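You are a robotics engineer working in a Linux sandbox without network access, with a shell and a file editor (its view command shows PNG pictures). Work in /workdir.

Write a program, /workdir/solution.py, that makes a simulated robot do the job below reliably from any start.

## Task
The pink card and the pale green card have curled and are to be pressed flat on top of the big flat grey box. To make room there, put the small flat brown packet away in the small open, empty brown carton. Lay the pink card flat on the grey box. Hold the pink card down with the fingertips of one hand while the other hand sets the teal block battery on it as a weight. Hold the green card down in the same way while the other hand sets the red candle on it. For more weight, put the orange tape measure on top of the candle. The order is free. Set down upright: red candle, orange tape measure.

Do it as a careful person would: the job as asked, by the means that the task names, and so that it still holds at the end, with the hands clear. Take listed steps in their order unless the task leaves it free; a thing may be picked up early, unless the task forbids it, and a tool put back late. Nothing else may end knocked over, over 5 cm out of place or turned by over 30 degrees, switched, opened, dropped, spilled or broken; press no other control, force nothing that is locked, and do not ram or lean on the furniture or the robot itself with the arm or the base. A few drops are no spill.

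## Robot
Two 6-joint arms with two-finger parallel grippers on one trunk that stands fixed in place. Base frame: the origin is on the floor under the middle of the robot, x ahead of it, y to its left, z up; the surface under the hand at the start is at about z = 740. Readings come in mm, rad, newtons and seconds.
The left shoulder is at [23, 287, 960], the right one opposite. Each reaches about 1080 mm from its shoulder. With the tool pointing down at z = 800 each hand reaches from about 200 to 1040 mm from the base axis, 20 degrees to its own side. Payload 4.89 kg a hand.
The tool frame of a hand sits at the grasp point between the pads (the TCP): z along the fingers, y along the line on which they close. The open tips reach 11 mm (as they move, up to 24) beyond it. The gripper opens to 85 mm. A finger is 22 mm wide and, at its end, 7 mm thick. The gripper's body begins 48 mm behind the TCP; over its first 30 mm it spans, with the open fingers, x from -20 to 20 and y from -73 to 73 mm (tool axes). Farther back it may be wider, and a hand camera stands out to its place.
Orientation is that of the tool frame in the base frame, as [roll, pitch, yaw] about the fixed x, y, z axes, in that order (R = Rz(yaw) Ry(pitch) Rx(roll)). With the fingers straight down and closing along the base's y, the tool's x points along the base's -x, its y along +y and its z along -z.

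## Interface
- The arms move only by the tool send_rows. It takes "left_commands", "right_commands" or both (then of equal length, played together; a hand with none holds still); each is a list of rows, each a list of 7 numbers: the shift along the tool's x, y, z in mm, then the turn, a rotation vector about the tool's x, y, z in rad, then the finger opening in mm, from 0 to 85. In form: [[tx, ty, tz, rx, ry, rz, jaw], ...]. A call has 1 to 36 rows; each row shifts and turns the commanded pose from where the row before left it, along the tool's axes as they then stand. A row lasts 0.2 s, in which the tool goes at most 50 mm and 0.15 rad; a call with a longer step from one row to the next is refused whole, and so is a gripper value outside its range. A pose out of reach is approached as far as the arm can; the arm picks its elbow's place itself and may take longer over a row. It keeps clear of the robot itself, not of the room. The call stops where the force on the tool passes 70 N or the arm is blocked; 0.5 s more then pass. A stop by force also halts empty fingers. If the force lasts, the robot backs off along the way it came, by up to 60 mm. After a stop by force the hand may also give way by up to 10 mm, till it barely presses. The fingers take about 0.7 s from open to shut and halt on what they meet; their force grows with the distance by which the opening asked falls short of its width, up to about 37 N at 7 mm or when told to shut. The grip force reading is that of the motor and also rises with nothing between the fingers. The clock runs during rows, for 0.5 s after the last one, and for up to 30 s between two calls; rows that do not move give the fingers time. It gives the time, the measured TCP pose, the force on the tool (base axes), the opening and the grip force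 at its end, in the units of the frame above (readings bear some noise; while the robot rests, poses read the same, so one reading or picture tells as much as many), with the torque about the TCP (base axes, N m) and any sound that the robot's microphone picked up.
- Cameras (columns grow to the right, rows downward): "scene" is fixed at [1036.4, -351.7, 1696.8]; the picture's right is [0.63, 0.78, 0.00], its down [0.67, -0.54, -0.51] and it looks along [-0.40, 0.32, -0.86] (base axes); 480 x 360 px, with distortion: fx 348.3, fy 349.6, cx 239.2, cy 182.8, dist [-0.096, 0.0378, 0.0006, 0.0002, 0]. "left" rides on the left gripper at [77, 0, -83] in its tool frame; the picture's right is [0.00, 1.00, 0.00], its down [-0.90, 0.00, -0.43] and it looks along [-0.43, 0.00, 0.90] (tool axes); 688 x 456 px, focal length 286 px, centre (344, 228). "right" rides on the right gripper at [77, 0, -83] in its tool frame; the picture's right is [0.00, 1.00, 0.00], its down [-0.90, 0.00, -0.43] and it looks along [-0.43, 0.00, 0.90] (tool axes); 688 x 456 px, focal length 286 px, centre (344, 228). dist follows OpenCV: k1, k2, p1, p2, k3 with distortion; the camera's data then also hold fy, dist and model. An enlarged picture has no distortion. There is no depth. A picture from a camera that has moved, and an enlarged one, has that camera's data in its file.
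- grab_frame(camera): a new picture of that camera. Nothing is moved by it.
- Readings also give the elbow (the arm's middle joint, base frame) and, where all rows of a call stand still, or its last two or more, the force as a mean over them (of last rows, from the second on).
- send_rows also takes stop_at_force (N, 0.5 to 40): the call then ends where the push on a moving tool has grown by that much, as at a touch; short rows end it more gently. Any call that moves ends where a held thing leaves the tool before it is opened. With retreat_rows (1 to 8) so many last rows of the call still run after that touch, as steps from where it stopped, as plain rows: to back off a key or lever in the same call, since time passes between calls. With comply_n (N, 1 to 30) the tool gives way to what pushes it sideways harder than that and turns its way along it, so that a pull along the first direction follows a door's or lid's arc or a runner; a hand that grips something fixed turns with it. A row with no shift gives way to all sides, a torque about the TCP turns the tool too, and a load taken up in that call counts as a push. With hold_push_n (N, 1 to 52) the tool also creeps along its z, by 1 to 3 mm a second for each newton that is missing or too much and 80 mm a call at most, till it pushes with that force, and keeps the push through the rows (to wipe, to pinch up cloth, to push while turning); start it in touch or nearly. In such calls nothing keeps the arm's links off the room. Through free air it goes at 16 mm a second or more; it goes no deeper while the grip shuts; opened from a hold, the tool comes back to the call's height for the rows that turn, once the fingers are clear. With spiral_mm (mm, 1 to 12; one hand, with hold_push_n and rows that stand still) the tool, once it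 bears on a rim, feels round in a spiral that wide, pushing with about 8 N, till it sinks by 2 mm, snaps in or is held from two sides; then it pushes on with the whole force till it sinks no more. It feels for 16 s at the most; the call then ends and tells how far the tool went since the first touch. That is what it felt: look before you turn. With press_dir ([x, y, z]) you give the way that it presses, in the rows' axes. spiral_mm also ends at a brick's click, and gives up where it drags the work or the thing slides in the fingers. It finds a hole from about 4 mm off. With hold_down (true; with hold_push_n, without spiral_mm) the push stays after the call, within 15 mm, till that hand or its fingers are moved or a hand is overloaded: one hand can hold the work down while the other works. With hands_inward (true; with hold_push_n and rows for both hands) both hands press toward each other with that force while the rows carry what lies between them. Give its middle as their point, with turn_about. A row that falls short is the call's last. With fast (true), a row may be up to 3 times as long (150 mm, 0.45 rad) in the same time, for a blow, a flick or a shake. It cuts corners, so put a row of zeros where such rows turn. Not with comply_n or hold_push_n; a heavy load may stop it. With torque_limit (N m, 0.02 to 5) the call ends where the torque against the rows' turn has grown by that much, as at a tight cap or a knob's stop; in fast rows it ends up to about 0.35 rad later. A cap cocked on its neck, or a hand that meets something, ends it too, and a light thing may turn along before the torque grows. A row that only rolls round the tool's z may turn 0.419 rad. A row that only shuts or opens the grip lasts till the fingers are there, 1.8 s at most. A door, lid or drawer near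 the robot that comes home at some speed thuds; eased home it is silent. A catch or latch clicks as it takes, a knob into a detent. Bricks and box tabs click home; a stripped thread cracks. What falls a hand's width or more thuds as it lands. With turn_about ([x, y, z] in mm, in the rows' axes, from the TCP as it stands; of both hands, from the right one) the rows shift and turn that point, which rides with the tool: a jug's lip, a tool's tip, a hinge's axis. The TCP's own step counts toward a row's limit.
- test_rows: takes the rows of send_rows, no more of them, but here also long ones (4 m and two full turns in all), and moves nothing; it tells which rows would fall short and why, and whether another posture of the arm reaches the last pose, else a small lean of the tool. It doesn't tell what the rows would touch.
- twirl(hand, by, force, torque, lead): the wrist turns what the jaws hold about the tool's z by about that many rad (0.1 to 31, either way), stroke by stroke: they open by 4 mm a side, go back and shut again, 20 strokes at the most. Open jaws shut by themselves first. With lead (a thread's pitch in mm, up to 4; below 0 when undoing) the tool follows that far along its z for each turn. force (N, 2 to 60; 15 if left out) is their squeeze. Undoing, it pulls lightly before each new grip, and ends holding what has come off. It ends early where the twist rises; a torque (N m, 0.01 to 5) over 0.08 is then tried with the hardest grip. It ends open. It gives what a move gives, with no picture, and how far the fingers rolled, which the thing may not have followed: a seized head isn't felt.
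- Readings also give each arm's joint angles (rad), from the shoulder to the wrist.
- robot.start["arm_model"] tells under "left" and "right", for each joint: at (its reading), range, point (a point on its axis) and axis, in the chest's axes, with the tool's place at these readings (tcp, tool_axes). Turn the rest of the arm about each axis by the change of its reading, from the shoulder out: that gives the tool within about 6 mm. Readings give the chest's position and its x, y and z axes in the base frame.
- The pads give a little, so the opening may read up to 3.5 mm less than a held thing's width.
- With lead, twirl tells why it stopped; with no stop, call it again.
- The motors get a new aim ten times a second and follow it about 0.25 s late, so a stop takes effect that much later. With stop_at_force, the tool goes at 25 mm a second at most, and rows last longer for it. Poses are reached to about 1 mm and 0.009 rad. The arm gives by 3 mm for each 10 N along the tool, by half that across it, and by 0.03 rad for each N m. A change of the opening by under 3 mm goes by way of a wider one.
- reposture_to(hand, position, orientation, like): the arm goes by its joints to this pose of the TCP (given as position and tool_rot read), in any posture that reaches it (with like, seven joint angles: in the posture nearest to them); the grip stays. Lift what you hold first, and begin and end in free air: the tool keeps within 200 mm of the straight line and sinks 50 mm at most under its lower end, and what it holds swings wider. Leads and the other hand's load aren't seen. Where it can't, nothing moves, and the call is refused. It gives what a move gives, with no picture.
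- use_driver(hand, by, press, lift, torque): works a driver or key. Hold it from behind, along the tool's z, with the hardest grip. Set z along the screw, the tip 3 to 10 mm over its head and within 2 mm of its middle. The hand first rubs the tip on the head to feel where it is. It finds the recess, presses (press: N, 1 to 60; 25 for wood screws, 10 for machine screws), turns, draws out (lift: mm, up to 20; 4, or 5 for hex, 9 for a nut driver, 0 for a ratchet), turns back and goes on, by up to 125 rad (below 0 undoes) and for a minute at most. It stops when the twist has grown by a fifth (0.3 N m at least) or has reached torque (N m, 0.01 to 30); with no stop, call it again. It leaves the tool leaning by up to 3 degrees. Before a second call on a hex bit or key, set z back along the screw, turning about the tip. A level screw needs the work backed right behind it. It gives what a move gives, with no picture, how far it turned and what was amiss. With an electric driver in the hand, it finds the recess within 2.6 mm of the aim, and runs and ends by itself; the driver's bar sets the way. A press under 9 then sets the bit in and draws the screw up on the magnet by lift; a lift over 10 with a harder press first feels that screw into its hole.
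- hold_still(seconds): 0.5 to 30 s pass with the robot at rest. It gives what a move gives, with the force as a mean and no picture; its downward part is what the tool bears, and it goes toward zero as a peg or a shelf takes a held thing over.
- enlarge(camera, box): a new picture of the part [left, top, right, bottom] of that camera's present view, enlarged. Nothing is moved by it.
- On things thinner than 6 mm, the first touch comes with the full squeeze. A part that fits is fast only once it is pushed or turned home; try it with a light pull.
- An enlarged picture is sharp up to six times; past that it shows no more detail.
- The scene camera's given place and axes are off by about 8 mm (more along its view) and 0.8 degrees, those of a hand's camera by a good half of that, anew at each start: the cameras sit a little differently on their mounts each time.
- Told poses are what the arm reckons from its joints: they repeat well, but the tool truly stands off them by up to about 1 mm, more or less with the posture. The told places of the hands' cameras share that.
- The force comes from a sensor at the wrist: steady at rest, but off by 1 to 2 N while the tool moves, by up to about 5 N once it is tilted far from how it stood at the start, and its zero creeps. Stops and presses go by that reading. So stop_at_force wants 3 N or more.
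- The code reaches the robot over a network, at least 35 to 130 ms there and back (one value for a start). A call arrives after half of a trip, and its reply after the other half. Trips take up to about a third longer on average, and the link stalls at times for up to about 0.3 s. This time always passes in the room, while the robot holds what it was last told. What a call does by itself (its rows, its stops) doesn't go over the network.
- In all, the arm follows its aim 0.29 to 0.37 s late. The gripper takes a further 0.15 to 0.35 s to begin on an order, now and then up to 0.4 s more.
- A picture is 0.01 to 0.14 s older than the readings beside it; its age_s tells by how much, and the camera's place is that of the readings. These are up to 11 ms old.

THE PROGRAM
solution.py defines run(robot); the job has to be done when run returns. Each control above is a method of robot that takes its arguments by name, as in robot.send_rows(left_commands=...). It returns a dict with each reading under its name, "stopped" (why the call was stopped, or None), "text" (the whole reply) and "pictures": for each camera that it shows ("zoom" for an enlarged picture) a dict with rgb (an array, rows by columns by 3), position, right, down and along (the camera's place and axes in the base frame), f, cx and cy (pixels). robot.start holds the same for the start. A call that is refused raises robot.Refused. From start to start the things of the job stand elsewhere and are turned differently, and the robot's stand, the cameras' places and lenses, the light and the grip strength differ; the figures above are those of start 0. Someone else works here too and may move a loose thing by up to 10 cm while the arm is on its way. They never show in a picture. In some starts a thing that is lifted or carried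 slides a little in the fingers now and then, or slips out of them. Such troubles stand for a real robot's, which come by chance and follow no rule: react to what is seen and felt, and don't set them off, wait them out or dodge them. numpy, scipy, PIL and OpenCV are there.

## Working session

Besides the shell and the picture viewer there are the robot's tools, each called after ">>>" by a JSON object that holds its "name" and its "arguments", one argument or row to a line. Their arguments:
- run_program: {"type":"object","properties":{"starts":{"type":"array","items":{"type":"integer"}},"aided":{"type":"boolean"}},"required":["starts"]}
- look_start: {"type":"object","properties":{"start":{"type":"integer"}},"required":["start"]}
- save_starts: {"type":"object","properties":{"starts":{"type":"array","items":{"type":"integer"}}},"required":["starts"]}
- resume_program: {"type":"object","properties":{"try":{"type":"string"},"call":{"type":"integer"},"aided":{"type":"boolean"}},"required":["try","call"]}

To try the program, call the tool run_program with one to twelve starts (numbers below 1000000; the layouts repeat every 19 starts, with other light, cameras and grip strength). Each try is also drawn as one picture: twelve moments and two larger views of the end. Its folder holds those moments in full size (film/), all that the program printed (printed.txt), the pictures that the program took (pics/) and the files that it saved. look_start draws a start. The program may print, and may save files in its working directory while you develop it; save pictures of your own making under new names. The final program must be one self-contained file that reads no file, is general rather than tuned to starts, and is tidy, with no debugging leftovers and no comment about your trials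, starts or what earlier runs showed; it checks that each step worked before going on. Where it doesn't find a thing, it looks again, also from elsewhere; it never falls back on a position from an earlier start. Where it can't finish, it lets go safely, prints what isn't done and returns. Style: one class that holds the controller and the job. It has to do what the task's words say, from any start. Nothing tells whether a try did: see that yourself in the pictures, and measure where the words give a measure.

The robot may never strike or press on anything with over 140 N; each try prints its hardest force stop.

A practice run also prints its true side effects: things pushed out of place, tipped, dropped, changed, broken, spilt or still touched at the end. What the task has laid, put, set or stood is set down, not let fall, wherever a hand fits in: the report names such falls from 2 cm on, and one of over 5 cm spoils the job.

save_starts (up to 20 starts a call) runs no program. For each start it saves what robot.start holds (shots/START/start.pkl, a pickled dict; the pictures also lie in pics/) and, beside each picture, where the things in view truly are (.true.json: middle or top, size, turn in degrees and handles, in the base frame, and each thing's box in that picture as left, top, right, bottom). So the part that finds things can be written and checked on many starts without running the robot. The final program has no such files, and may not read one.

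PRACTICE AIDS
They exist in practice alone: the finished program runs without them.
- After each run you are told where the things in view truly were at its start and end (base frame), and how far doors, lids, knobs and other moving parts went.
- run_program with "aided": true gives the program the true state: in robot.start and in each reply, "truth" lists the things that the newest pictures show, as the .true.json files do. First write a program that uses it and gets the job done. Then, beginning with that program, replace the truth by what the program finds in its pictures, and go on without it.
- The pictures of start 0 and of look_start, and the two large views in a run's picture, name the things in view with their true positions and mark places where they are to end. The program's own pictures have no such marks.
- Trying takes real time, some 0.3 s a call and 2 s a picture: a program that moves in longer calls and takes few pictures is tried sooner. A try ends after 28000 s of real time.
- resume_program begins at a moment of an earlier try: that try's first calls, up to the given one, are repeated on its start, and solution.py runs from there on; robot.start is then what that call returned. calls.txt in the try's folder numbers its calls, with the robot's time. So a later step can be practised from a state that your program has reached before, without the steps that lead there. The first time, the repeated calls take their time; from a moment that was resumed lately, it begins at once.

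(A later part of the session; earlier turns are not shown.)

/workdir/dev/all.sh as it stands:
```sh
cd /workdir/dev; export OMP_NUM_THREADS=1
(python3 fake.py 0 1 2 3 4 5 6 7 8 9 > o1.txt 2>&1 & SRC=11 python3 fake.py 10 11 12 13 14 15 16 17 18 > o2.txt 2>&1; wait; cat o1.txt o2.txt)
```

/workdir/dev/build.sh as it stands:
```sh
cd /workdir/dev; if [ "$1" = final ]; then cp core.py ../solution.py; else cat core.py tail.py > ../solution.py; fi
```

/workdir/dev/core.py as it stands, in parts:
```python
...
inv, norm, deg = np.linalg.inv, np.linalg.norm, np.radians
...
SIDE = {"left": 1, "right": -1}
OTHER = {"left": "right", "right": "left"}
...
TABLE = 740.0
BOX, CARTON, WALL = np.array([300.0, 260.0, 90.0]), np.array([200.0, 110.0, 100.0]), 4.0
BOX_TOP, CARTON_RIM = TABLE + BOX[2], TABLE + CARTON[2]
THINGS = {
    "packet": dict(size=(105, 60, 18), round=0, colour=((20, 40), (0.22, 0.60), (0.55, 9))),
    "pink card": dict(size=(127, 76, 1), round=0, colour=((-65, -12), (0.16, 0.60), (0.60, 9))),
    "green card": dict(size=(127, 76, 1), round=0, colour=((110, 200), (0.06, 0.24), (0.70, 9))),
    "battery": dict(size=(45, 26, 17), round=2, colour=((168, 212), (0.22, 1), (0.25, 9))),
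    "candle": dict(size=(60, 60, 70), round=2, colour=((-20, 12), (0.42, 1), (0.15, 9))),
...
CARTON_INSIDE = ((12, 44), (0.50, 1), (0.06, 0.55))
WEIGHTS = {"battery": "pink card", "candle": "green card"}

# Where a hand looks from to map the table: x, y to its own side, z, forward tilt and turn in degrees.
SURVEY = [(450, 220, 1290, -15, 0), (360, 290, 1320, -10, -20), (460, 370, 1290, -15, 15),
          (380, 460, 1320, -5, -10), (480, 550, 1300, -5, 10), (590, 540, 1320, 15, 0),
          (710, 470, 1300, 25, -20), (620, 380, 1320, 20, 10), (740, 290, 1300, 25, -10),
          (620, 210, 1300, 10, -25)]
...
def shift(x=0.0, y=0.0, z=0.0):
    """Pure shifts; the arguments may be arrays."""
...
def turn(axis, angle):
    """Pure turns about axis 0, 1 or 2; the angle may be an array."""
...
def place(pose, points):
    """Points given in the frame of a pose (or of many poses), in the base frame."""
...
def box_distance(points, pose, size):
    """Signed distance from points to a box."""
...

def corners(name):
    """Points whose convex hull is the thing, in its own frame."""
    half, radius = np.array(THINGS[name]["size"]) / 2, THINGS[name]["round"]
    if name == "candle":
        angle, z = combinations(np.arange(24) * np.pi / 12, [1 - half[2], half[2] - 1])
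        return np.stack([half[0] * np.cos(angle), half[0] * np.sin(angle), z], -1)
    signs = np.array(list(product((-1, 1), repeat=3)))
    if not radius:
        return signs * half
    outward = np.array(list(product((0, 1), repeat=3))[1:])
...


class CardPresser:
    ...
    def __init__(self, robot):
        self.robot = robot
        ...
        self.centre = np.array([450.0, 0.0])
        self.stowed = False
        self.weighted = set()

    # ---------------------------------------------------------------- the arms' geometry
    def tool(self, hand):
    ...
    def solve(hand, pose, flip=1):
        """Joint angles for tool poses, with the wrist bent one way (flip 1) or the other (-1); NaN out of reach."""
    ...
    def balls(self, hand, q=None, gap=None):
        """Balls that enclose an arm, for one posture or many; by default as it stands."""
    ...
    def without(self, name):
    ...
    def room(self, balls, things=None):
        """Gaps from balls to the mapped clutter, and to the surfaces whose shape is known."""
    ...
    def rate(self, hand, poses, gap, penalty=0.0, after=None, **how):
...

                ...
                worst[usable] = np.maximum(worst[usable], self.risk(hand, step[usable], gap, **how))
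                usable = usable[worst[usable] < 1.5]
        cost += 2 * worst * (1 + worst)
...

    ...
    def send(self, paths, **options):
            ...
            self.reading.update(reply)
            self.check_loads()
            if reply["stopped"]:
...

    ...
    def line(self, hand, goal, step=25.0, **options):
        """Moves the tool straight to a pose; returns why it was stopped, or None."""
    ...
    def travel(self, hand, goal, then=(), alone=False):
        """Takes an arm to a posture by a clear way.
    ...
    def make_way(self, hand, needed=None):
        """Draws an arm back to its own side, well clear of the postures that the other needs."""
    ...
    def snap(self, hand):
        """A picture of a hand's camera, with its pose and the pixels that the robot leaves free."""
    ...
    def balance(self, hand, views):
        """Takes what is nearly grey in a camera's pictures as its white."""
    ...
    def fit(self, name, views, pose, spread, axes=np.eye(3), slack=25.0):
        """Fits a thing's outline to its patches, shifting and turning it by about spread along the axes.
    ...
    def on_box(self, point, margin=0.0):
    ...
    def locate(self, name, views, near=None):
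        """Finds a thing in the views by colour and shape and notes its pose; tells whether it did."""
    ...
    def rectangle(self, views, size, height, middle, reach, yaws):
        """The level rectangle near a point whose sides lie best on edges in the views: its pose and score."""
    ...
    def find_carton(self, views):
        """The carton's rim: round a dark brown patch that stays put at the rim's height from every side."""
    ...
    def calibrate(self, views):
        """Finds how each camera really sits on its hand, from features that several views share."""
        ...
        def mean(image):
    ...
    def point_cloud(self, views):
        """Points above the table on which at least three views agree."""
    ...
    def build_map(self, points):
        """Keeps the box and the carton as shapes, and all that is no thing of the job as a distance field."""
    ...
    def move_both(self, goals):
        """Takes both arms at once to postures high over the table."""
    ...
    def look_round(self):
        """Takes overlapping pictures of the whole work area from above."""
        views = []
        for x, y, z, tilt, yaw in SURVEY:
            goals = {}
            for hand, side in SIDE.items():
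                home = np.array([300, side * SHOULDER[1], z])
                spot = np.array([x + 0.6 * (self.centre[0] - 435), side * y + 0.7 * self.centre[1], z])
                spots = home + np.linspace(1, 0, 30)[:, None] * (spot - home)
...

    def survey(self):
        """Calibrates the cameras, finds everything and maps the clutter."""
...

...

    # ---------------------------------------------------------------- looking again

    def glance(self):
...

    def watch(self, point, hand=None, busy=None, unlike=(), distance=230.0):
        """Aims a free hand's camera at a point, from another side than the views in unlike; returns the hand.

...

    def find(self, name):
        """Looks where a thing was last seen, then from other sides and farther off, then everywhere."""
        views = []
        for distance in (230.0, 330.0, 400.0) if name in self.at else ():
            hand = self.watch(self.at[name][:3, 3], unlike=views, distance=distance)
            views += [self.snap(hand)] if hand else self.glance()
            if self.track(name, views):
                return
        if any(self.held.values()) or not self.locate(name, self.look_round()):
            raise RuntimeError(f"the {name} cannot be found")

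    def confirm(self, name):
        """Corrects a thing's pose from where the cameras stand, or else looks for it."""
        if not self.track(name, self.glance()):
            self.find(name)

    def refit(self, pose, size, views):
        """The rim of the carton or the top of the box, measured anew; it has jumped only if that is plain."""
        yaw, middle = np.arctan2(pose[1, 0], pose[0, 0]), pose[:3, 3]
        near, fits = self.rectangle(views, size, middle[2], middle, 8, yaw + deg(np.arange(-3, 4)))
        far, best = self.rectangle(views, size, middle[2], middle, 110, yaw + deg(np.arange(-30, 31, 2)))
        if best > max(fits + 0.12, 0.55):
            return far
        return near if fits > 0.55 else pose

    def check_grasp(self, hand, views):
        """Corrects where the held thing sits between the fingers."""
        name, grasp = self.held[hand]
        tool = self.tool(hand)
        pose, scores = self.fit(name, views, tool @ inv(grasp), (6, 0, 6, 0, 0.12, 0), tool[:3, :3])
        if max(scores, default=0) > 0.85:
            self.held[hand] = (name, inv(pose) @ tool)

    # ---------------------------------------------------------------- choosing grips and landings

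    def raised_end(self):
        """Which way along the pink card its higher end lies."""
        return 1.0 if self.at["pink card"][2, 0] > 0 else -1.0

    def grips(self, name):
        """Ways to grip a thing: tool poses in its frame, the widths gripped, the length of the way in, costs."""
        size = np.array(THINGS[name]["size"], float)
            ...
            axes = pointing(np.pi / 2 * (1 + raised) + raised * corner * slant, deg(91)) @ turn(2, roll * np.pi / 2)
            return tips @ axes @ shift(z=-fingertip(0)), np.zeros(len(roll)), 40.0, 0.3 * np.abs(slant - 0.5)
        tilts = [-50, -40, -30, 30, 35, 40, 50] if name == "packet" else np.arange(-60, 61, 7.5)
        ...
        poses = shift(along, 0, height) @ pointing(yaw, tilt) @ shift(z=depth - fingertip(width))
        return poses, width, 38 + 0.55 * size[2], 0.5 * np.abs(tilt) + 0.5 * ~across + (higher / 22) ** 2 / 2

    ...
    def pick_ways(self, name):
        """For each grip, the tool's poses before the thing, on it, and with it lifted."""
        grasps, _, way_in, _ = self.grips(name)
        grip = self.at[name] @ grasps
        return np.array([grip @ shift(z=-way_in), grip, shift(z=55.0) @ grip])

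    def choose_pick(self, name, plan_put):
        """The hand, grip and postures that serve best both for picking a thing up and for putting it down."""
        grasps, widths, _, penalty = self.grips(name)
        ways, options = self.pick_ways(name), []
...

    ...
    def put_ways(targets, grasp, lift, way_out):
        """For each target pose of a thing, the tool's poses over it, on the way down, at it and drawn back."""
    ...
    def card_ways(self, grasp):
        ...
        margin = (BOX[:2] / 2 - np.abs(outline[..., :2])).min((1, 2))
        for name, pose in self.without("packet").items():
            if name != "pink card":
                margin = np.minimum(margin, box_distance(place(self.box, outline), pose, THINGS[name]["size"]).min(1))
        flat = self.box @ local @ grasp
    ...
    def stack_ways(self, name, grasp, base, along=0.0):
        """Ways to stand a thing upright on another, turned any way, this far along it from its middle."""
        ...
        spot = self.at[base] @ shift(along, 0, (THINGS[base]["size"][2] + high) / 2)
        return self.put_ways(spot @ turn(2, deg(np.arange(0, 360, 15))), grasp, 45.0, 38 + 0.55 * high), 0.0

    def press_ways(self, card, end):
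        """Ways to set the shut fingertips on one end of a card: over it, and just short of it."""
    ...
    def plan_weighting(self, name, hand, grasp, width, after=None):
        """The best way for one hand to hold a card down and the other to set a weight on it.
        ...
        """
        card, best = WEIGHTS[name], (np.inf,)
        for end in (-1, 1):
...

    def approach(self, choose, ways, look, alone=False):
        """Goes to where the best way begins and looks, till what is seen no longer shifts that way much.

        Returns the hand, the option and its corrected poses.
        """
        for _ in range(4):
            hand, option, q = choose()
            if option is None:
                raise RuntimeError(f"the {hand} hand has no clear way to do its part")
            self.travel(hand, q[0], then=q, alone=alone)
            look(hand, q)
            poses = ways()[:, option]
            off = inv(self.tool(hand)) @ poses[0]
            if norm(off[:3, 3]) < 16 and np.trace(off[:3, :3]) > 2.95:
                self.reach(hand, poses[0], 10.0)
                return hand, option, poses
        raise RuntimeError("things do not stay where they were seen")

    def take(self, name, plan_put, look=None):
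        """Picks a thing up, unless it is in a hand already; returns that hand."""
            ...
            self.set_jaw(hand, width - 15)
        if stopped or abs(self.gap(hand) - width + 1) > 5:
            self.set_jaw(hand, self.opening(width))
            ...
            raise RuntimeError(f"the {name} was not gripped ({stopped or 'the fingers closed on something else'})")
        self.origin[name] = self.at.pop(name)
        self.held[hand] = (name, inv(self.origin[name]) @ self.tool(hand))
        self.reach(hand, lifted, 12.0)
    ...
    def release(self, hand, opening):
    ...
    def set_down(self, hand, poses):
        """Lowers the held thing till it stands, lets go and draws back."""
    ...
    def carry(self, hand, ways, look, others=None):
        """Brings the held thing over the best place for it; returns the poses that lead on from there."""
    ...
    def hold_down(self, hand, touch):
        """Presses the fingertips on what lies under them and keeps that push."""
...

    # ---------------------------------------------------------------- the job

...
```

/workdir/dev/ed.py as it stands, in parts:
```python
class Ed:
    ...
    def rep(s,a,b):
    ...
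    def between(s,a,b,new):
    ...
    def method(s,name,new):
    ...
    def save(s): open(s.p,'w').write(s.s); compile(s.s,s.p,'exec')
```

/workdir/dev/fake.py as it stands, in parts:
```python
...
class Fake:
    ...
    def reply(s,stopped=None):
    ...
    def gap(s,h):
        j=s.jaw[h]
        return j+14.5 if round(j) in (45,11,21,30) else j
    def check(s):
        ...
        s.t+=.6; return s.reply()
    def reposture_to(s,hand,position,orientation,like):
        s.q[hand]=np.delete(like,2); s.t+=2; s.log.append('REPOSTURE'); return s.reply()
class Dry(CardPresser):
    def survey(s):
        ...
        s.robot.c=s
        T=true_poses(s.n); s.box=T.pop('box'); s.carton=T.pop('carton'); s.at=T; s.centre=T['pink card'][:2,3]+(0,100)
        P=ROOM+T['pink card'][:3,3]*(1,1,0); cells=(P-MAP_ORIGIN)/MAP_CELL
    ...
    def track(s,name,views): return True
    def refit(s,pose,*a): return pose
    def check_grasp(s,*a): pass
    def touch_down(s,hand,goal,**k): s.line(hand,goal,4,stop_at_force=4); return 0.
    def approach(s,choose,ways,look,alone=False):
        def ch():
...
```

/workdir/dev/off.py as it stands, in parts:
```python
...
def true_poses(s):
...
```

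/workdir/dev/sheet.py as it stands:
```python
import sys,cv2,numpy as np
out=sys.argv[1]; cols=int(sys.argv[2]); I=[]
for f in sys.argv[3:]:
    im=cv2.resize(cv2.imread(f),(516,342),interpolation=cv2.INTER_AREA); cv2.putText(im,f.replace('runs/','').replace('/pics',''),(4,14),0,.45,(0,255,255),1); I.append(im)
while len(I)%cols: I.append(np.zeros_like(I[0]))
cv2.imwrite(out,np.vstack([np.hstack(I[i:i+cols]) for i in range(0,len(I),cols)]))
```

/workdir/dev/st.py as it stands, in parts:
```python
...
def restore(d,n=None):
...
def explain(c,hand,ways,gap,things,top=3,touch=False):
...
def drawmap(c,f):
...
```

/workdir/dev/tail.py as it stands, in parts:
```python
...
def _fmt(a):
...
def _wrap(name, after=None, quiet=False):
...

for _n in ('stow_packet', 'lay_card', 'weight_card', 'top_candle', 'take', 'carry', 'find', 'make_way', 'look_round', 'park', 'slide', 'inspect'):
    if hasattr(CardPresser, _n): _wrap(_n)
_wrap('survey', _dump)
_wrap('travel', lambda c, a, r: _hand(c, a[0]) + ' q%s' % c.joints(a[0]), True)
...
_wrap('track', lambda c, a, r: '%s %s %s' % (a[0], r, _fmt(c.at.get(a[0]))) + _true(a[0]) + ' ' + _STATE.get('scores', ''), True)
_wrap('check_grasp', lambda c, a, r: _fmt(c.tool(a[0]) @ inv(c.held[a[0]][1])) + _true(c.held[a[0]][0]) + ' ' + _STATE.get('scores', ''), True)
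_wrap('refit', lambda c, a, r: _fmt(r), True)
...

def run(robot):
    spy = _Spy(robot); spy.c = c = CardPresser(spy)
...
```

View /workdir/dev/a.png

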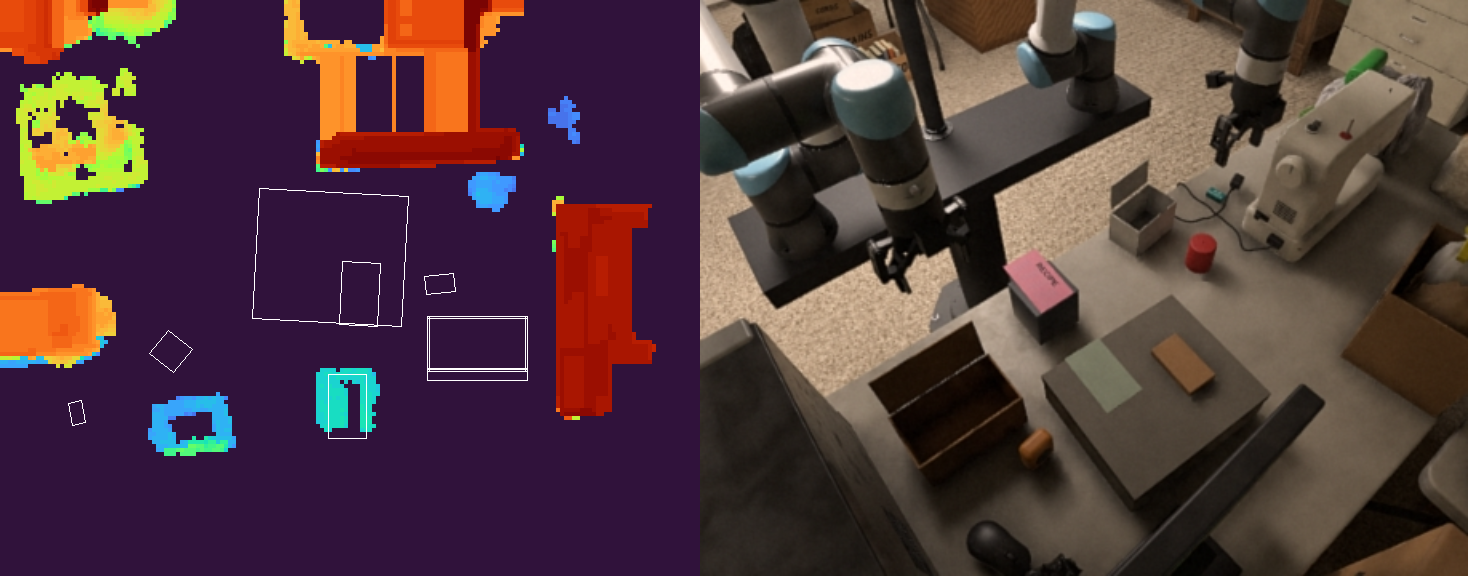

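```bash
cd /workdir/dev && cat > e1.py <<'EOF'
from ed import Ed
e=Ed()
e.rep('''WEIGHTS = {"battery": "pink card", "candle": "green card"}
''','''BASES = {"battery": "pink card", "candle": "green card", "tape measure": "candle"}
TRIES = 5
''')
e.rep('''        self.stowed = False
        self.weighted = set()
''','''        self.rounds = 0
        self.daring = 1.0
        self.done = {"green card"}
''')
e.rep("usable = usable[worst[usable] < 1.5]","usable = usable[worst[usable] < 1.5 * self.daring]")
e.method('check_loads','''
    def gripping(self, hand):
        return self.gap(hand) > self.jaw[hand] + 1.2

    def check_loads(self):
        """Notices a thing that has left the fingers, and takes it to lie about under them."""
        for hand, load in self.held.items():
            if load and not self.gripping(hand):
                name, spot = load[0], (self.tool(hand) @ inv(load[1]))[:3, 3]
                level = BOX_TOP if self.on_box(spot) else TABLE
                self.at[name], self.held[hand] = shift(*spot[:2], level + THINGS[name]["size"][2] / 2), None
                raise RuntimeError(f"the {name} slipped out of the fingers")
''')
e.rep('''        views = []
        for x, y, z, tilt, yaw in SURVEY:
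''','''        views, aside = [], 60 * np.sin(self.rounds * np.array([2.0, 4.5]))
        self.rounds += 1
        for x, y, z, tilt, yaw in SURVEY:
''')
e.rep('''spot = np.array([x + 0.6 * (self.centre[0] - 435), side * y + 0.7 * self.centre[1], z])''',
'''spot = np.r_[(x, side * y) + aside + (self.centre - (435, 0)) * (0.6, 0.7), z]''')
e.between('    def survey(self):','    # ---------------------------------------------------------------- looking again','''    def get_bearings(self):
        """Raises the hands and takes the middle of the work area from a first look."""
        self.move_both({hand: self.solve(hand, shift(z=1250 - self.tool(hand)[2, 3]) @ self.tool(hand))
                        for hand in SIDE})
        views = self.glance()
        for view in views:
            self.balance(view["hand"], [view])
        self.centre = np.array([450.0, np.mean([self.tool(hand)[1, 3] for hand in SIDE])])
        if self.locate("pink card", views):
            self.centre = self.at["pink card"][:2, 3] + (0, 100)

    def survey(self):
        """Calibrates the cameras, finds everything and maps the clutter."""
        if self.clutter is None:
            self.get_bearings()
        self.understand(self.look_round())

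    def understand(self, views):
        for hand in SIDE:
            self.balance(hand, [view for view in views if view["hand"] == hand])
        self.calibrate(views)
        self.at, self.box = {}, None
        for name in THINGS.keys() - (self.done & {"packet"}):
            self.locate(name, views)
        on_top = [self.at[name][:2, 3] for name in ("green card", "packet") if name in self.at]
        near, reach = (on_top[0], 170) if on_top else (self.centre + (250, 0), 350)
        self.box, box_score = self.rectangle(views, BOX, BOX_TOP, near, reach, deg(np.arange(0, 180, 1.5)))
        self.carton, carton_score = self.find_carton(views)
        self.build_map(self.point_cloud(views))
        if min(box_score, carton_score) < 0.35:
            raise RuntimeError("the box or the carton cannot be made out")

''')
e.between('    def find(self, name):','    def refit(','''    def find(self, name):
        """Looks where a thing was last seen, then from other sides and farther off, then everywhere.

        Returns the views that it was found in.
        """
        views = []
        for distance in (230.0, 330.0, 400.0) if name in self.at else ():
            hand = self.watch(self.at[name][:3, 3], unlike=views, distance=distance)
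            views += [self.snap(hand)] if hand else self.glance()
            if self.track(name, views):
                return views
        if not any(self.held.values()):
            views = self.look_round()
            if self.locate(name, views):
                return views
            self.at.pop(name, None)
        raise RuntimeError(f"the {name} cannot be found")

    def confirm(self, *names):
        """Corrects the poses of things from where the cameras stand, or else looks for them."""
        views = self.glance()
        for name in names:
            if name not in self.at or not self.track(name, views):
                self.find(name)

    def settle(self, look):
        """Looks, and looks again for as long as something is seen to move; returns how far things have moved."""
        def layout():
            return np.array([pose[:2, 3] for pose in (self.box, self.carton, *self.at.values())])

        first = latest = layout()
        for _ in range(8):
            look()
            earlier, latest = latest, layout()
            if norm(latest - earlier, axis=1).max() < 5:
                break
            self.reading.update(self.robot.hold_still(seconds=0.6))
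        return norm(latest - first, axis=1).max()

''')
e.method('check_grasp','''
    def check_grasp(self, hand, views):
        """Corrects where the held thing sits between the fingers, if it has plainly slid or swung."""
        (name, grasp), tool, best = self.held[hand], self.tool(hand), 0.8
        for slide, swing in ((0.1, 0), (10, 0), (10, 0.15)):
            pose, scores = self.fit(name, views, tool @ inv(grasp), (slide, 0, slide, 0, swing, 0), tool[:3, :3])
            if scores and np.mean(scores) > best + 0.04:
                best, self.held[hand] = np.mean(scores), (name, inv(pose) @ tool)
''')
e.method('opening','''
    def opening(self, width):
        """How wide the fingers stand as they come to a thing or leave it."""
        return min(width + 25.0 / self.daring, 85.0) if width else 25.0
''')
e.rep('for name, pose in self.without("packet").items():\n            if name != "pink card":\n                margin','for name, pose in self.without("pink card").items():\n            if name != "packet" or self.on_box(pose[:3, 3], -30):\n                margin')
e.rep('''        for name, pose in self.without("pink card").items():
            if name != "packet" or self.on_box(pose[:3, 3], -30):
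                margin = np.minimum(margin, box_distance(place(self.box, outline), pose, THINGS[name]["size"]).min(1))
''','''        for name, pose in self.without("pink card").items():
            margin = np.minimum(margin, box_distance(place(self.box, outline), pose, THINGS[name]["size"]).min(1))
''')
e.rep("card, best = WEIGHTS[name], (np.inf,)","card, best = BASES[name], (np.inf,)")
e.method('approach','''
    def approach(self, choose, ways, look, alone=False):
        """Goes to where the best way begins and looks, till what is seen no longer shifts that way much.

        Returns the hand, the option and its corrected poses.
        """
        for _ in range(4):
            hand, option, q = choose()
            if option is None:
                raise RuntimeError(f"the {hand} hand has no clear way to do its part")
            self.travel(hand, q[0], then=q, alone=alone)
            moved = self.settle(partial(look, hand, q))
            poses = ways()[:, option]
            off = inv(self.tool(hand)) @ poses[0]
            if moved < 10 and norm(off[:3, 3]) < 16 and np.trace(off[:3, :3]) > 2.95:
                self.reach(hand, poses[0], 10.0)
                return hand, option, poses
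        raise RuntimeError("things do not stay where they were seen")
''')
e.rep('''        if stopped or abs(self.gap(hand) - width + 1) > 5:''','''        if stopped or not self.gripping(hand) or abs(self.gap(hand) - width + 1) > 5:''')
e.rep('''        self.origin[name] = self.at.pop(name)
''','''        self.done.discard(name)
        self.origin[name] = self.at.pop(name)
''')
e.between('    # ---------------------------------------------------------------- the job','def run(robot)','''    def put_back(self, hand):
        """Sets the held thing down where it came from or, failing that, on whatever lies under it."""
        def ways(grasp):
            return self.put_ways(self.origin[name][None], grasp, 55.0, self.grips_way_in(name)), 0.0

        name = self.held[hand][0]
        self.attempt(lambda: self.set_down(hand, self.carry(hand, ways, lambda *_: None)))
        if self.held[hand]:
            start = self.tool(hand)
            self.line(hand, shift(z=TABLE - start[2, 3]) @ start, 5.0, stop_at_force=5)
            self.release(hand, 85.0)
            self.line(hand, shift(z=100.0) @ self.tool(hand))

    # ---------------------------------------------------------------- the job

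    def stow_packet(self):
        """Leans the packet in the carton, and sees that the carton stands round it."""
        def look(hand, _):
            self.carton = self.refit(self.carton, CARTON - WALL, [self.snap(hand)])

        hand = self.take("packet", partial(self.plan_put, "packet", self.carton_ways))
        self.set_down(hand, self.carry(hand, self.carton_ways, look))
        look(hand, None)
        if box_distance(self.at["packet"][:3, 3], self.carton @ shift(z=-CARTON[2] / 2), CARTON) > -15:
            raise RuntimeError("the packet is not in the carton")
        del self.at["packet"]

    def lay_card(self):
        """Pinches the pink card by its raised end and lets it down on the box, far edge first."""
        name, views = "pink card", []

        def study():
            views[:] = self.find(name)[-3:]
            hand = self.watch(self.at[name][:3, 3], unlike=views, distance=200.0)
            views.extend([self.snap(hand)] if hand else [])
            self.track(name, views)

        def look_at_card(hand, q):
            known = self.at[name]
            self.watch(known[:3, 3], OTHER[hand], busy=q, unlike=views)
            views.append(self.snap(OTHER[hand]))
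            if self.track(name, views[-1:]) and norm(self.at[name][:2, 3] - known[:2, 3]) < 10:
                self.track(name, views)
            elif not self.track(name, views) or norm(self.at[name][:2, 3] - known[:2, 3]) > 5:
                study()

        def look_at_box(hand, q):
            self.watch(self.box[:3, 3], OTHER[hand], busy=q, distance=280.0)
            seen = [self.snap(OTHER[hand])]
            self.box = self.refit(self.box, BOX, seen)
            self.check_grasp(hand, seen)
            if "green card" in self.at:
                self.track("green card", seen)

        if name in self.at or not any(self.held.values()):
            study()
        hand = self.take(name, partial(self.plan_put, name, self.card_ways), look_at_card)
        _, tilted, lowered, clear, away = self.carry(hand, self.card_ways, look_at_box)
        self.line(hand, tilted, 4.0, stop_at_force=4)
        self.release(hand, 20.0)
        for pose in (lowered, clear):
            self.line(hand, pose, 4.0, stop_at_force=6)
        self.at[name] = shift(*self.at[name][:2, 3], BOX_TOP + 0.5) @ turn(2, np.arctan2(*self.at[name][1::-1, 0]))
        self.reach(hand, away)
        self.find(name)

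    def weight_card(self, name):
        """One hand holds a card down at one end while the other sets a weight on it."""
        card, plan = BASES[name], []

        def choose():
            plan[:] = self.plan_weighting(name, hand, self.held[hand][1], self.gap(hand))
            self.jaw[holder] = 0.0
            return (holder, *plan[2:4]) if plan[0] < np.inf else (holder, None, None)

        def look(*_):
            self.check_grasp(hand, [self.snap(hand)])

        if card not in self.at:
            self.find(card)
        hand = self.take(name, partial(self.plan_weighting, name))
        holder = OTHER[hand]
        self.find(card)
        _, _, (over, near) = self.approach(choose, lambda: self.press_ways(card, plan[1])[0],
                                           lambda *_: self.track(card, self.glance()))
        pressed = self.at[card]
        try:
            self.hold_down(holder, shift(z=-6.0) @ near)
            self.set_down(hand, self.carry(hand, lambda grasp: self.stack_ways(name, grasp, card, -12.0 * plan[1]),
                                           look, self.balls(holder)))
        finally:
            self.line(holder, shift(z=15.0) @ near, 8.0)
        self.confirm(name, card)
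        if norm(self.at[card][:2, 3] - pressed[:2, 3]) > 15:
            raise RuntimeError(f"the {card} was not under the fingertips")

    def top_candle(self):
        """Stands the tape measure on the candle, while the other hand's camera looks on."""
        name = "tape measure"

        def ways(grasp):
            return self.stack_ways(name, grasp, "candle")

        def look(hand, q):
            self.watch(self.at["candle"][:3, 3] + (0, 0, 50), OTHER[hand], busy=q)
            views = self.glance()
            self.check_grasp(hand, views)
            if not self.track("candle", views):
                self.find("candle")
            if not self.in_place("candle"):
                raise RuntimeError("the candle no longer stands on the green card")

        hand = self.take(name, partial(self.plan_put, name, ways))
        self.set_down(hand, self.carry(hand, ways, look))
        self.confirm(name)

    def in_place(self, name):
        """Whether a thing was brought to its place in the way asked and was last seen there."""
        if name not in self.done or name not in self.at:
            return name == "packet" and name in self.done
        pose, base = self.at[name], BASES.get(name)
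        if base is None:
            outline = place(pose, corners(name))
            return np.abs(outline[:, 2] - BOX_TOP).max() < 5 and all(self.on_box(point, -15) for point in outline)
        if not self.in_place(base):
            return False
        offset, under = place(inv(self.at[base]), [pose[:3, 3]])[0], np.array(THINGS[base]["size"]) / 2
        return (pose[2, 2] > 0.95 and abs(offset[2] - under[2] - THINGS[name]["size"][2] / 2) < 6
                and (np.abs(offset[:2]) < under[:2] - 14).all())

    def inspect(self):
        """Draws the hands back and looks at everything on the box."""
        for hand in SIDE:
            self.make_way(hand)
        self.watch(self.box[:3, 3], distance=300.0)
        self.confirm(*[name for name in self.at if self.in_place(name)])

    def attempt(self, step):
        """Runs a step; tells whether it came to its end."""
        try:
            step()
        except (RuntimeError, self.robot.Refused) as trouble:
            print(trouble)
            return False
        return True

    def let_go(self, keep=None):
        """Puts back whatever the hands hold, but for one thing."""
        for hand, load in self.held.items():
            if load and load[0] != keep:
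                self.put_back(hand)

    def work_on(self, name, step, tries):
        """One try at a step. Each failure makes the next try start from farther back and accept less room."""
        self.daring = 1 + 0.6 * min(tries, 2)
        self.let_go(keep=name if tries < 2 else None)
        if tries == 3:
            self.survey()
        elif tries and name in self.at:
            self.find(name)
        step()
        self.done.add(name)

    def do_job(self):
        steps = {"packet": self.stow_packet, "pink card": self.lay_card, "battery": partial(self.weight_card, "battery"),
                 "candle": partial(self.weight_card, "candle"), "tape measure": self.top_candle}
        tries, inspected = dict.fromkeys(steps, 0), False
        surveyed = any(self.attempt(self.survey) for _ in range(3))
        while surveyed:
            due = [name for name in steps if not self.in_place(name) and tries[name] < TRIES
                   and (BASES.get(name) not in steps or self.in_place(BASES[name]))]
            if due:
                self.attempt(partial(self.work_on, due[0], steps[due[0]], tries[due[0]]))
                tries[due[0]] += 1
            elif inspected:
                break
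            else:
                self.attempt(self.let_go)
                self.attempt(self.inspect)
            inspected = not due
        for hand in SIDE if surveyed else ():
            self.attempt(partial(self.make_way, hand))
        missing = [name for name in steps if not self.in_place(name)]
        print("Not in place: " + ", ".join(missing) if missing else "The job is done.")


''')
e.rep('''        return poses, width, 38 + 0.55 * size[2], 0.5''','''        return poses, width, 0.5''')
e.rep('''np.zeros(len(roll)), 40.0, 0.3''','''np.zeros(len(roll)), 0.3''')
e.rep('''tool poses in its frame, the widths gripped, the length of the way in, costs.''','''tool poses in its frame, the widths gripped, and costs.''')
e.rep('''        grasps, _, way_in, _ = self.grips(name)
        grip = self.at[name] @ grasps
        return np.array([grip @ shift(z=-way_in), grip''','''        grip = self.at[name] @ self.grips(name)[0]
        return np.array([grip @ shift(z=-way_in(name)), grip''')
e.rep("grasps, widths, _, penalty = self.grips(name)","grasps, widths, penalty = self.grips(name)")
e.rep("grasp, 45.0, 38 + 0.55 * high), 0.0","grasp, 45.0, way_in(name)), 0.0")
e.rep("self.grips_way_in(name)","way_in(name)")
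e.rep('''def corners(name):''','''def way_in(name):
    """How far the tool goes along the fingers as it comes to a thing or leaves it."""
    return 39 + 0.55 * THINGS[name]["size"][2]


def corners(name):''')
e.save()
s=open('fake.py').read()
s=s.replace("    def reposture_to","    def hold_still(s,seconds): s.t+=seconds; return s.reply()\n    def reposture_to")
s=s.replace("return j+14.5 if round(j) in (45,11,21,30) else j","return j+14.5 if round(j,3) in (45,11,21,30) else 2.3 if j==0 else j")
s=s.replace("T=true_poses(s.n); s.box","if s.clutter is not None: s.robot.log.append('RESURVEY'); s.look_round(); return\n        T=true_poses(s.n); s.box")
open('fake.py','w').write(s)
s=open('tail.py').read()
s=s.replace("'park', 'slide', 'inspect')","'put_back', 'slide_card', 'inspect', 'work_on')").replace("_wrap('survey', _dump)","_wrap('understand', _dump)\n_wrap('settle', lambda c, a, r: _fmt(r), True)")
open('tail.py','w').write(s)
EOF
python3 e1.py && timeout 570 bash all.sh
```

```text
The job is done.
0 cpu 9 rt 249 (34, 'tin', 'right', 51, 78) (26, 155, '') R(t30 y-3 cu) R(t36 y-143) R(t84 y10 F) REPOSTURE R(t66 y7 F) L(t8 y-145 cu) REPOSTURE R(t40 y-24) L(t7 y-154 cu) R(t23 y56 cu) L(t40 y-33) R(t23 y162 cu) R(t15 y72 cu) R(t15 y87 cu)
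The job is done.
1 cpu 9 rt 224 (13, 'sewing', 'left', 43, 200) (33, 137, '') L(t40 y3 cu) L(t27 y-120) R(t90 y80) R(t66 y128) L(t8 y-86) R(t30 y77) L(t7 y-133) L(t0 y0) R(t40 y33) L(t0 y0) R(t7 y-120 cu) R(t7 y-72 cu)
The job is done.
2 cpu 8 rt 242 (29, 'tin', 'left', 54, 83) (32, 151, '') L(t40 y90 cu) L(t27 y-120) L(t86 y-45 F) REPOSTURE L(t66 y0 F) L(t8 y-90) REPOSTURE R(t30 y78) L(t7 y-132) R(t7 y72) L(t30 y-110) R(t7 y80) R(t8 y-24) R(t8 y-15)
The job is done.
3 cpu 7 rt 213 (28, 'tin', 'left', 54, 76) (30, 133, '') L(t30 y83 cu) L(t33 y-136) L(t87 y-50 F) REPOSTURE L(t66 y-12 F) L(t0 y0) REPOSTURE R(t40 y91) L(t0 y0) L(t45 y99 cu) R(t30 y53) L(t45 y-112 cu) R(t0 y0) R(t0 y0)
no clear way for the right arm
no clear way for the right arm
The job is done.
4 cpu 15 rt 245 (19, 'sewing', 'left', 57, 162) (32, 155, '') L(t40 y-2 cu) L(t27 y-120) R(t89 y75) R(t89 y75) R(t89 y75) R(t66 y148) L(t8 y-85) R(t30 y72) L(t8 y-108) R(t30 y74) L(t30 y-152) R(t30 y8) R(t0 y0) R(t0 y0)
there is no clear way to move the tape measure
The job is done.
5 cpu 14 rt 255 (11, 'tower', 'right', 19, 214) (29, 154, '') R(t30 y-3 cu) R(t33 y-136) R(t84 y15 F) REPOSTURE R(t66 y12 F) L(t15 y11) REPOSTURE R(t60 y96 cu) L(t15 y-34) R(t15 y131) L(t30 y-43) R(t15 y152) R(t8 y97) R(t7 y102)
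The job is done.
6 cpu 12 rt 210 (6, 'sewing', 'left', 40, 124, [538.0, 435.0, 1048.0], 23, ['approach', 'approach', 'travel', 'follow']) (25, 129, '') R(t30 y-4 cu) R(t33 y-136) R(t85 y30 F) REPOSTURE R(t66 y41 F) L(t7 y-166 cu) R(t60 y19 F cu) L(t8 y159 cu) L(t0 y0) R(t40 y136) REPOSTURE L(t0 y0) R(t0 y0) R(t0 y0)
The job is done.
7 cpu 11 rt 206 (23, 'sewing', 'left', 57, 176) (32, 131, '') L(t40 y80 cu) L(t27 y-120) L(t85 y-35 F) REPOSTURE L(t66 y-45 F) L(t15 y-90) REPOSTURE R(t50 y113 cu) L(t15 y-22) L(t8 y-33) R(t60 y130 cu) L(t7 y-80) R(t0 y0) R(t0 y0)
The job is done.
8 cpu 7 rt 251 (5, 'tower', 'right', 13, 191, [378.0, -94.0, 1072.0], 6, ['weight_card', 'hold_down', 'touch_down', 'line']) (17, 204, '') L(t30 y101 cu) L(t23 y-180) L(t89 y70 cu) L(t66 y126) REPOSTURE L(t15 y-90) REPOSTURE R(t40 y4 cu) L(t15 y-126) L(t60 y107 cu) R(t50 y1 cu) L(t60 y-104 cu) L(t0 y0) L(t0 y0)
The job is done.
9 cpu 8 rt 231 (25, 'tin', 'right', 51, 80) (32, 143, '') R(t30 y89 cu) R(t36 y-143) R(t90 y80) R(t66 y124) L(t7 y-90) R(t30 y33) L(t7 y-137) L(t15 y152 cu) R(t40 y79) L(t15 y-76 cu) R(t0 y0) R(t0 y0)
The job is done.
10 cpu 11 rt 224 (30, 'tin', 'left', 54, 87) (27, 141, '') L(t30 y-77 cu) L(t33 y-136) L(t85 y-35 F) REPOSTURE L(t66 y-22 F) L(t15 y-90) REPOSTURE R(t50 y116 cu) L(t15 y-14) L(t38 y41) R(t30 y63 cu) L(t38 y-77) R(t8 y-111) R(t8 y13)
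The job is done.
11 cpu 8 rt 257 (-3, 'sewing', 'left', 18, 165, [684.0, 360.0, 1051.0], 10, ['work_on', 'weight_card', 'take', 'line']) (26, 192, '') R(t30 y86 cu) R(t33 y-136) L(t86 y-45 F) REPOSTURE L(t66 y11 F) L(t7 y-90) REPOSTURE R(t40 y29) L(t7 y-121) L(t38 y108 cu) R(t60 y6 cu) L(t38 y-79 cu) L(t15 y159) L(t15 y-34)
The job is done.
12 cpu 8 rt 226 (19, 'sewing', 'right', 43, 150) (32, 133, '') R(t30 y6 cu) R(t33 y-136) L(t86 y-40 F) REPOSTURE L(t66 y-19 F) L(t7 y-90) REPOSTURE R(t30 y14) L(t7 y-156) R(t37 y50 cu) L(t30 y-144) R(t37 y36 cu) R(t7 y108 cu) R(t7 y126 cu)
The job is done.
13 cpu 8 rt 246 (-1, 'sewing', 'left', 31, 135, [750.0, 380.0, 1063.0], 22, ['approach', 'approach', 'travel', 'follow']) (20, 190, '') R(t30 y96 cu) R(t33 y-136) L(t85 y-35 F) REPOSTURE L(t66 y-29 F) L(t0 y0) REPOSTURE R(t40 y19) L(t0 y0) L(t38 y102 cu) R(t40 y66) L(t38 y-49 cu) R(t30 y-74 cu) R(t30 y36 cu)
The job is done.
14 cpu 11 rt 237 (16, 'sewing', 'right', 35, 161) (31, 139, '') R(t30 y-81 cu) R(t23 y-180) R(t89 y70) R(t66 y-101) L(t15 y-90) R(t50 y117 cu) L(t15 y-8) R(t30 y71) L(t30 y-141) R(t30 y64) R(t8 y-105 cu) R(t7 y-66 cu)
The job is done.
15 cpu 9 rt 224 (13, 'sewing', 'left', 31, 127) (33, 132, '') R(t30 y-10 cu) R(t33 y-136) L(t85 y-35 F) REPOSTURE L(t66 y-30 F) L(t7 y-90) REPOSTURE R(t30 y28) L(t7 y-172) R(t30 y61) L(t30 y-170) R(t30 y-10) R(t15 y11) R(t15 y35)
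The job is done.
16 cpu 8 rt 232 (25, 'tin', 'right', 51, 73) (30, 141, '') R(t30 y87) R(t29 y-165 cu) R(t90 y80) R(t58 y77) REPOSTURE L(t7 y-90) R(t40 y35) L(t7 y-170) R(t7 y96) L(t30 y-133) R(t7 y72) R(t30 y-174 cu) R(t30 y102 cu)
The job is done.
17 cpu 10 rt 229 (30, 'tin', 'left', 54, 74) (32, 130, '') R(t30 y-87 cu) R(t33 y-136) L(t86 y-40 F) REPOSTURE L(t66 y-37 F) L(t15 y-90) REPOSTURE R(t50 y126 cu) L(t15 y-9) R(t23 y125 cu) L(t40 y-107) R(t22 y93 cu) R(t0 y0) R(t0 y0)
The job is done.
18 cpu 8 rt 221 (30, 'tin', 'left', 54, 77) (32, 133, '') R(t30 y-1 cu) R(t33 y-136) L(t86 y-40 F) REPOSTURE L(t66 y-26 F) L(t8 y-84) REPOSTURE R(t30 y17) L(t7 y-163) R(t8 y33) L(t30 y-151) R(t8 y9) R(t0 y0) R(t0 y0)
```

```bash
cd /workdir && bash dev/build.sh
```

```text
(no output)
```

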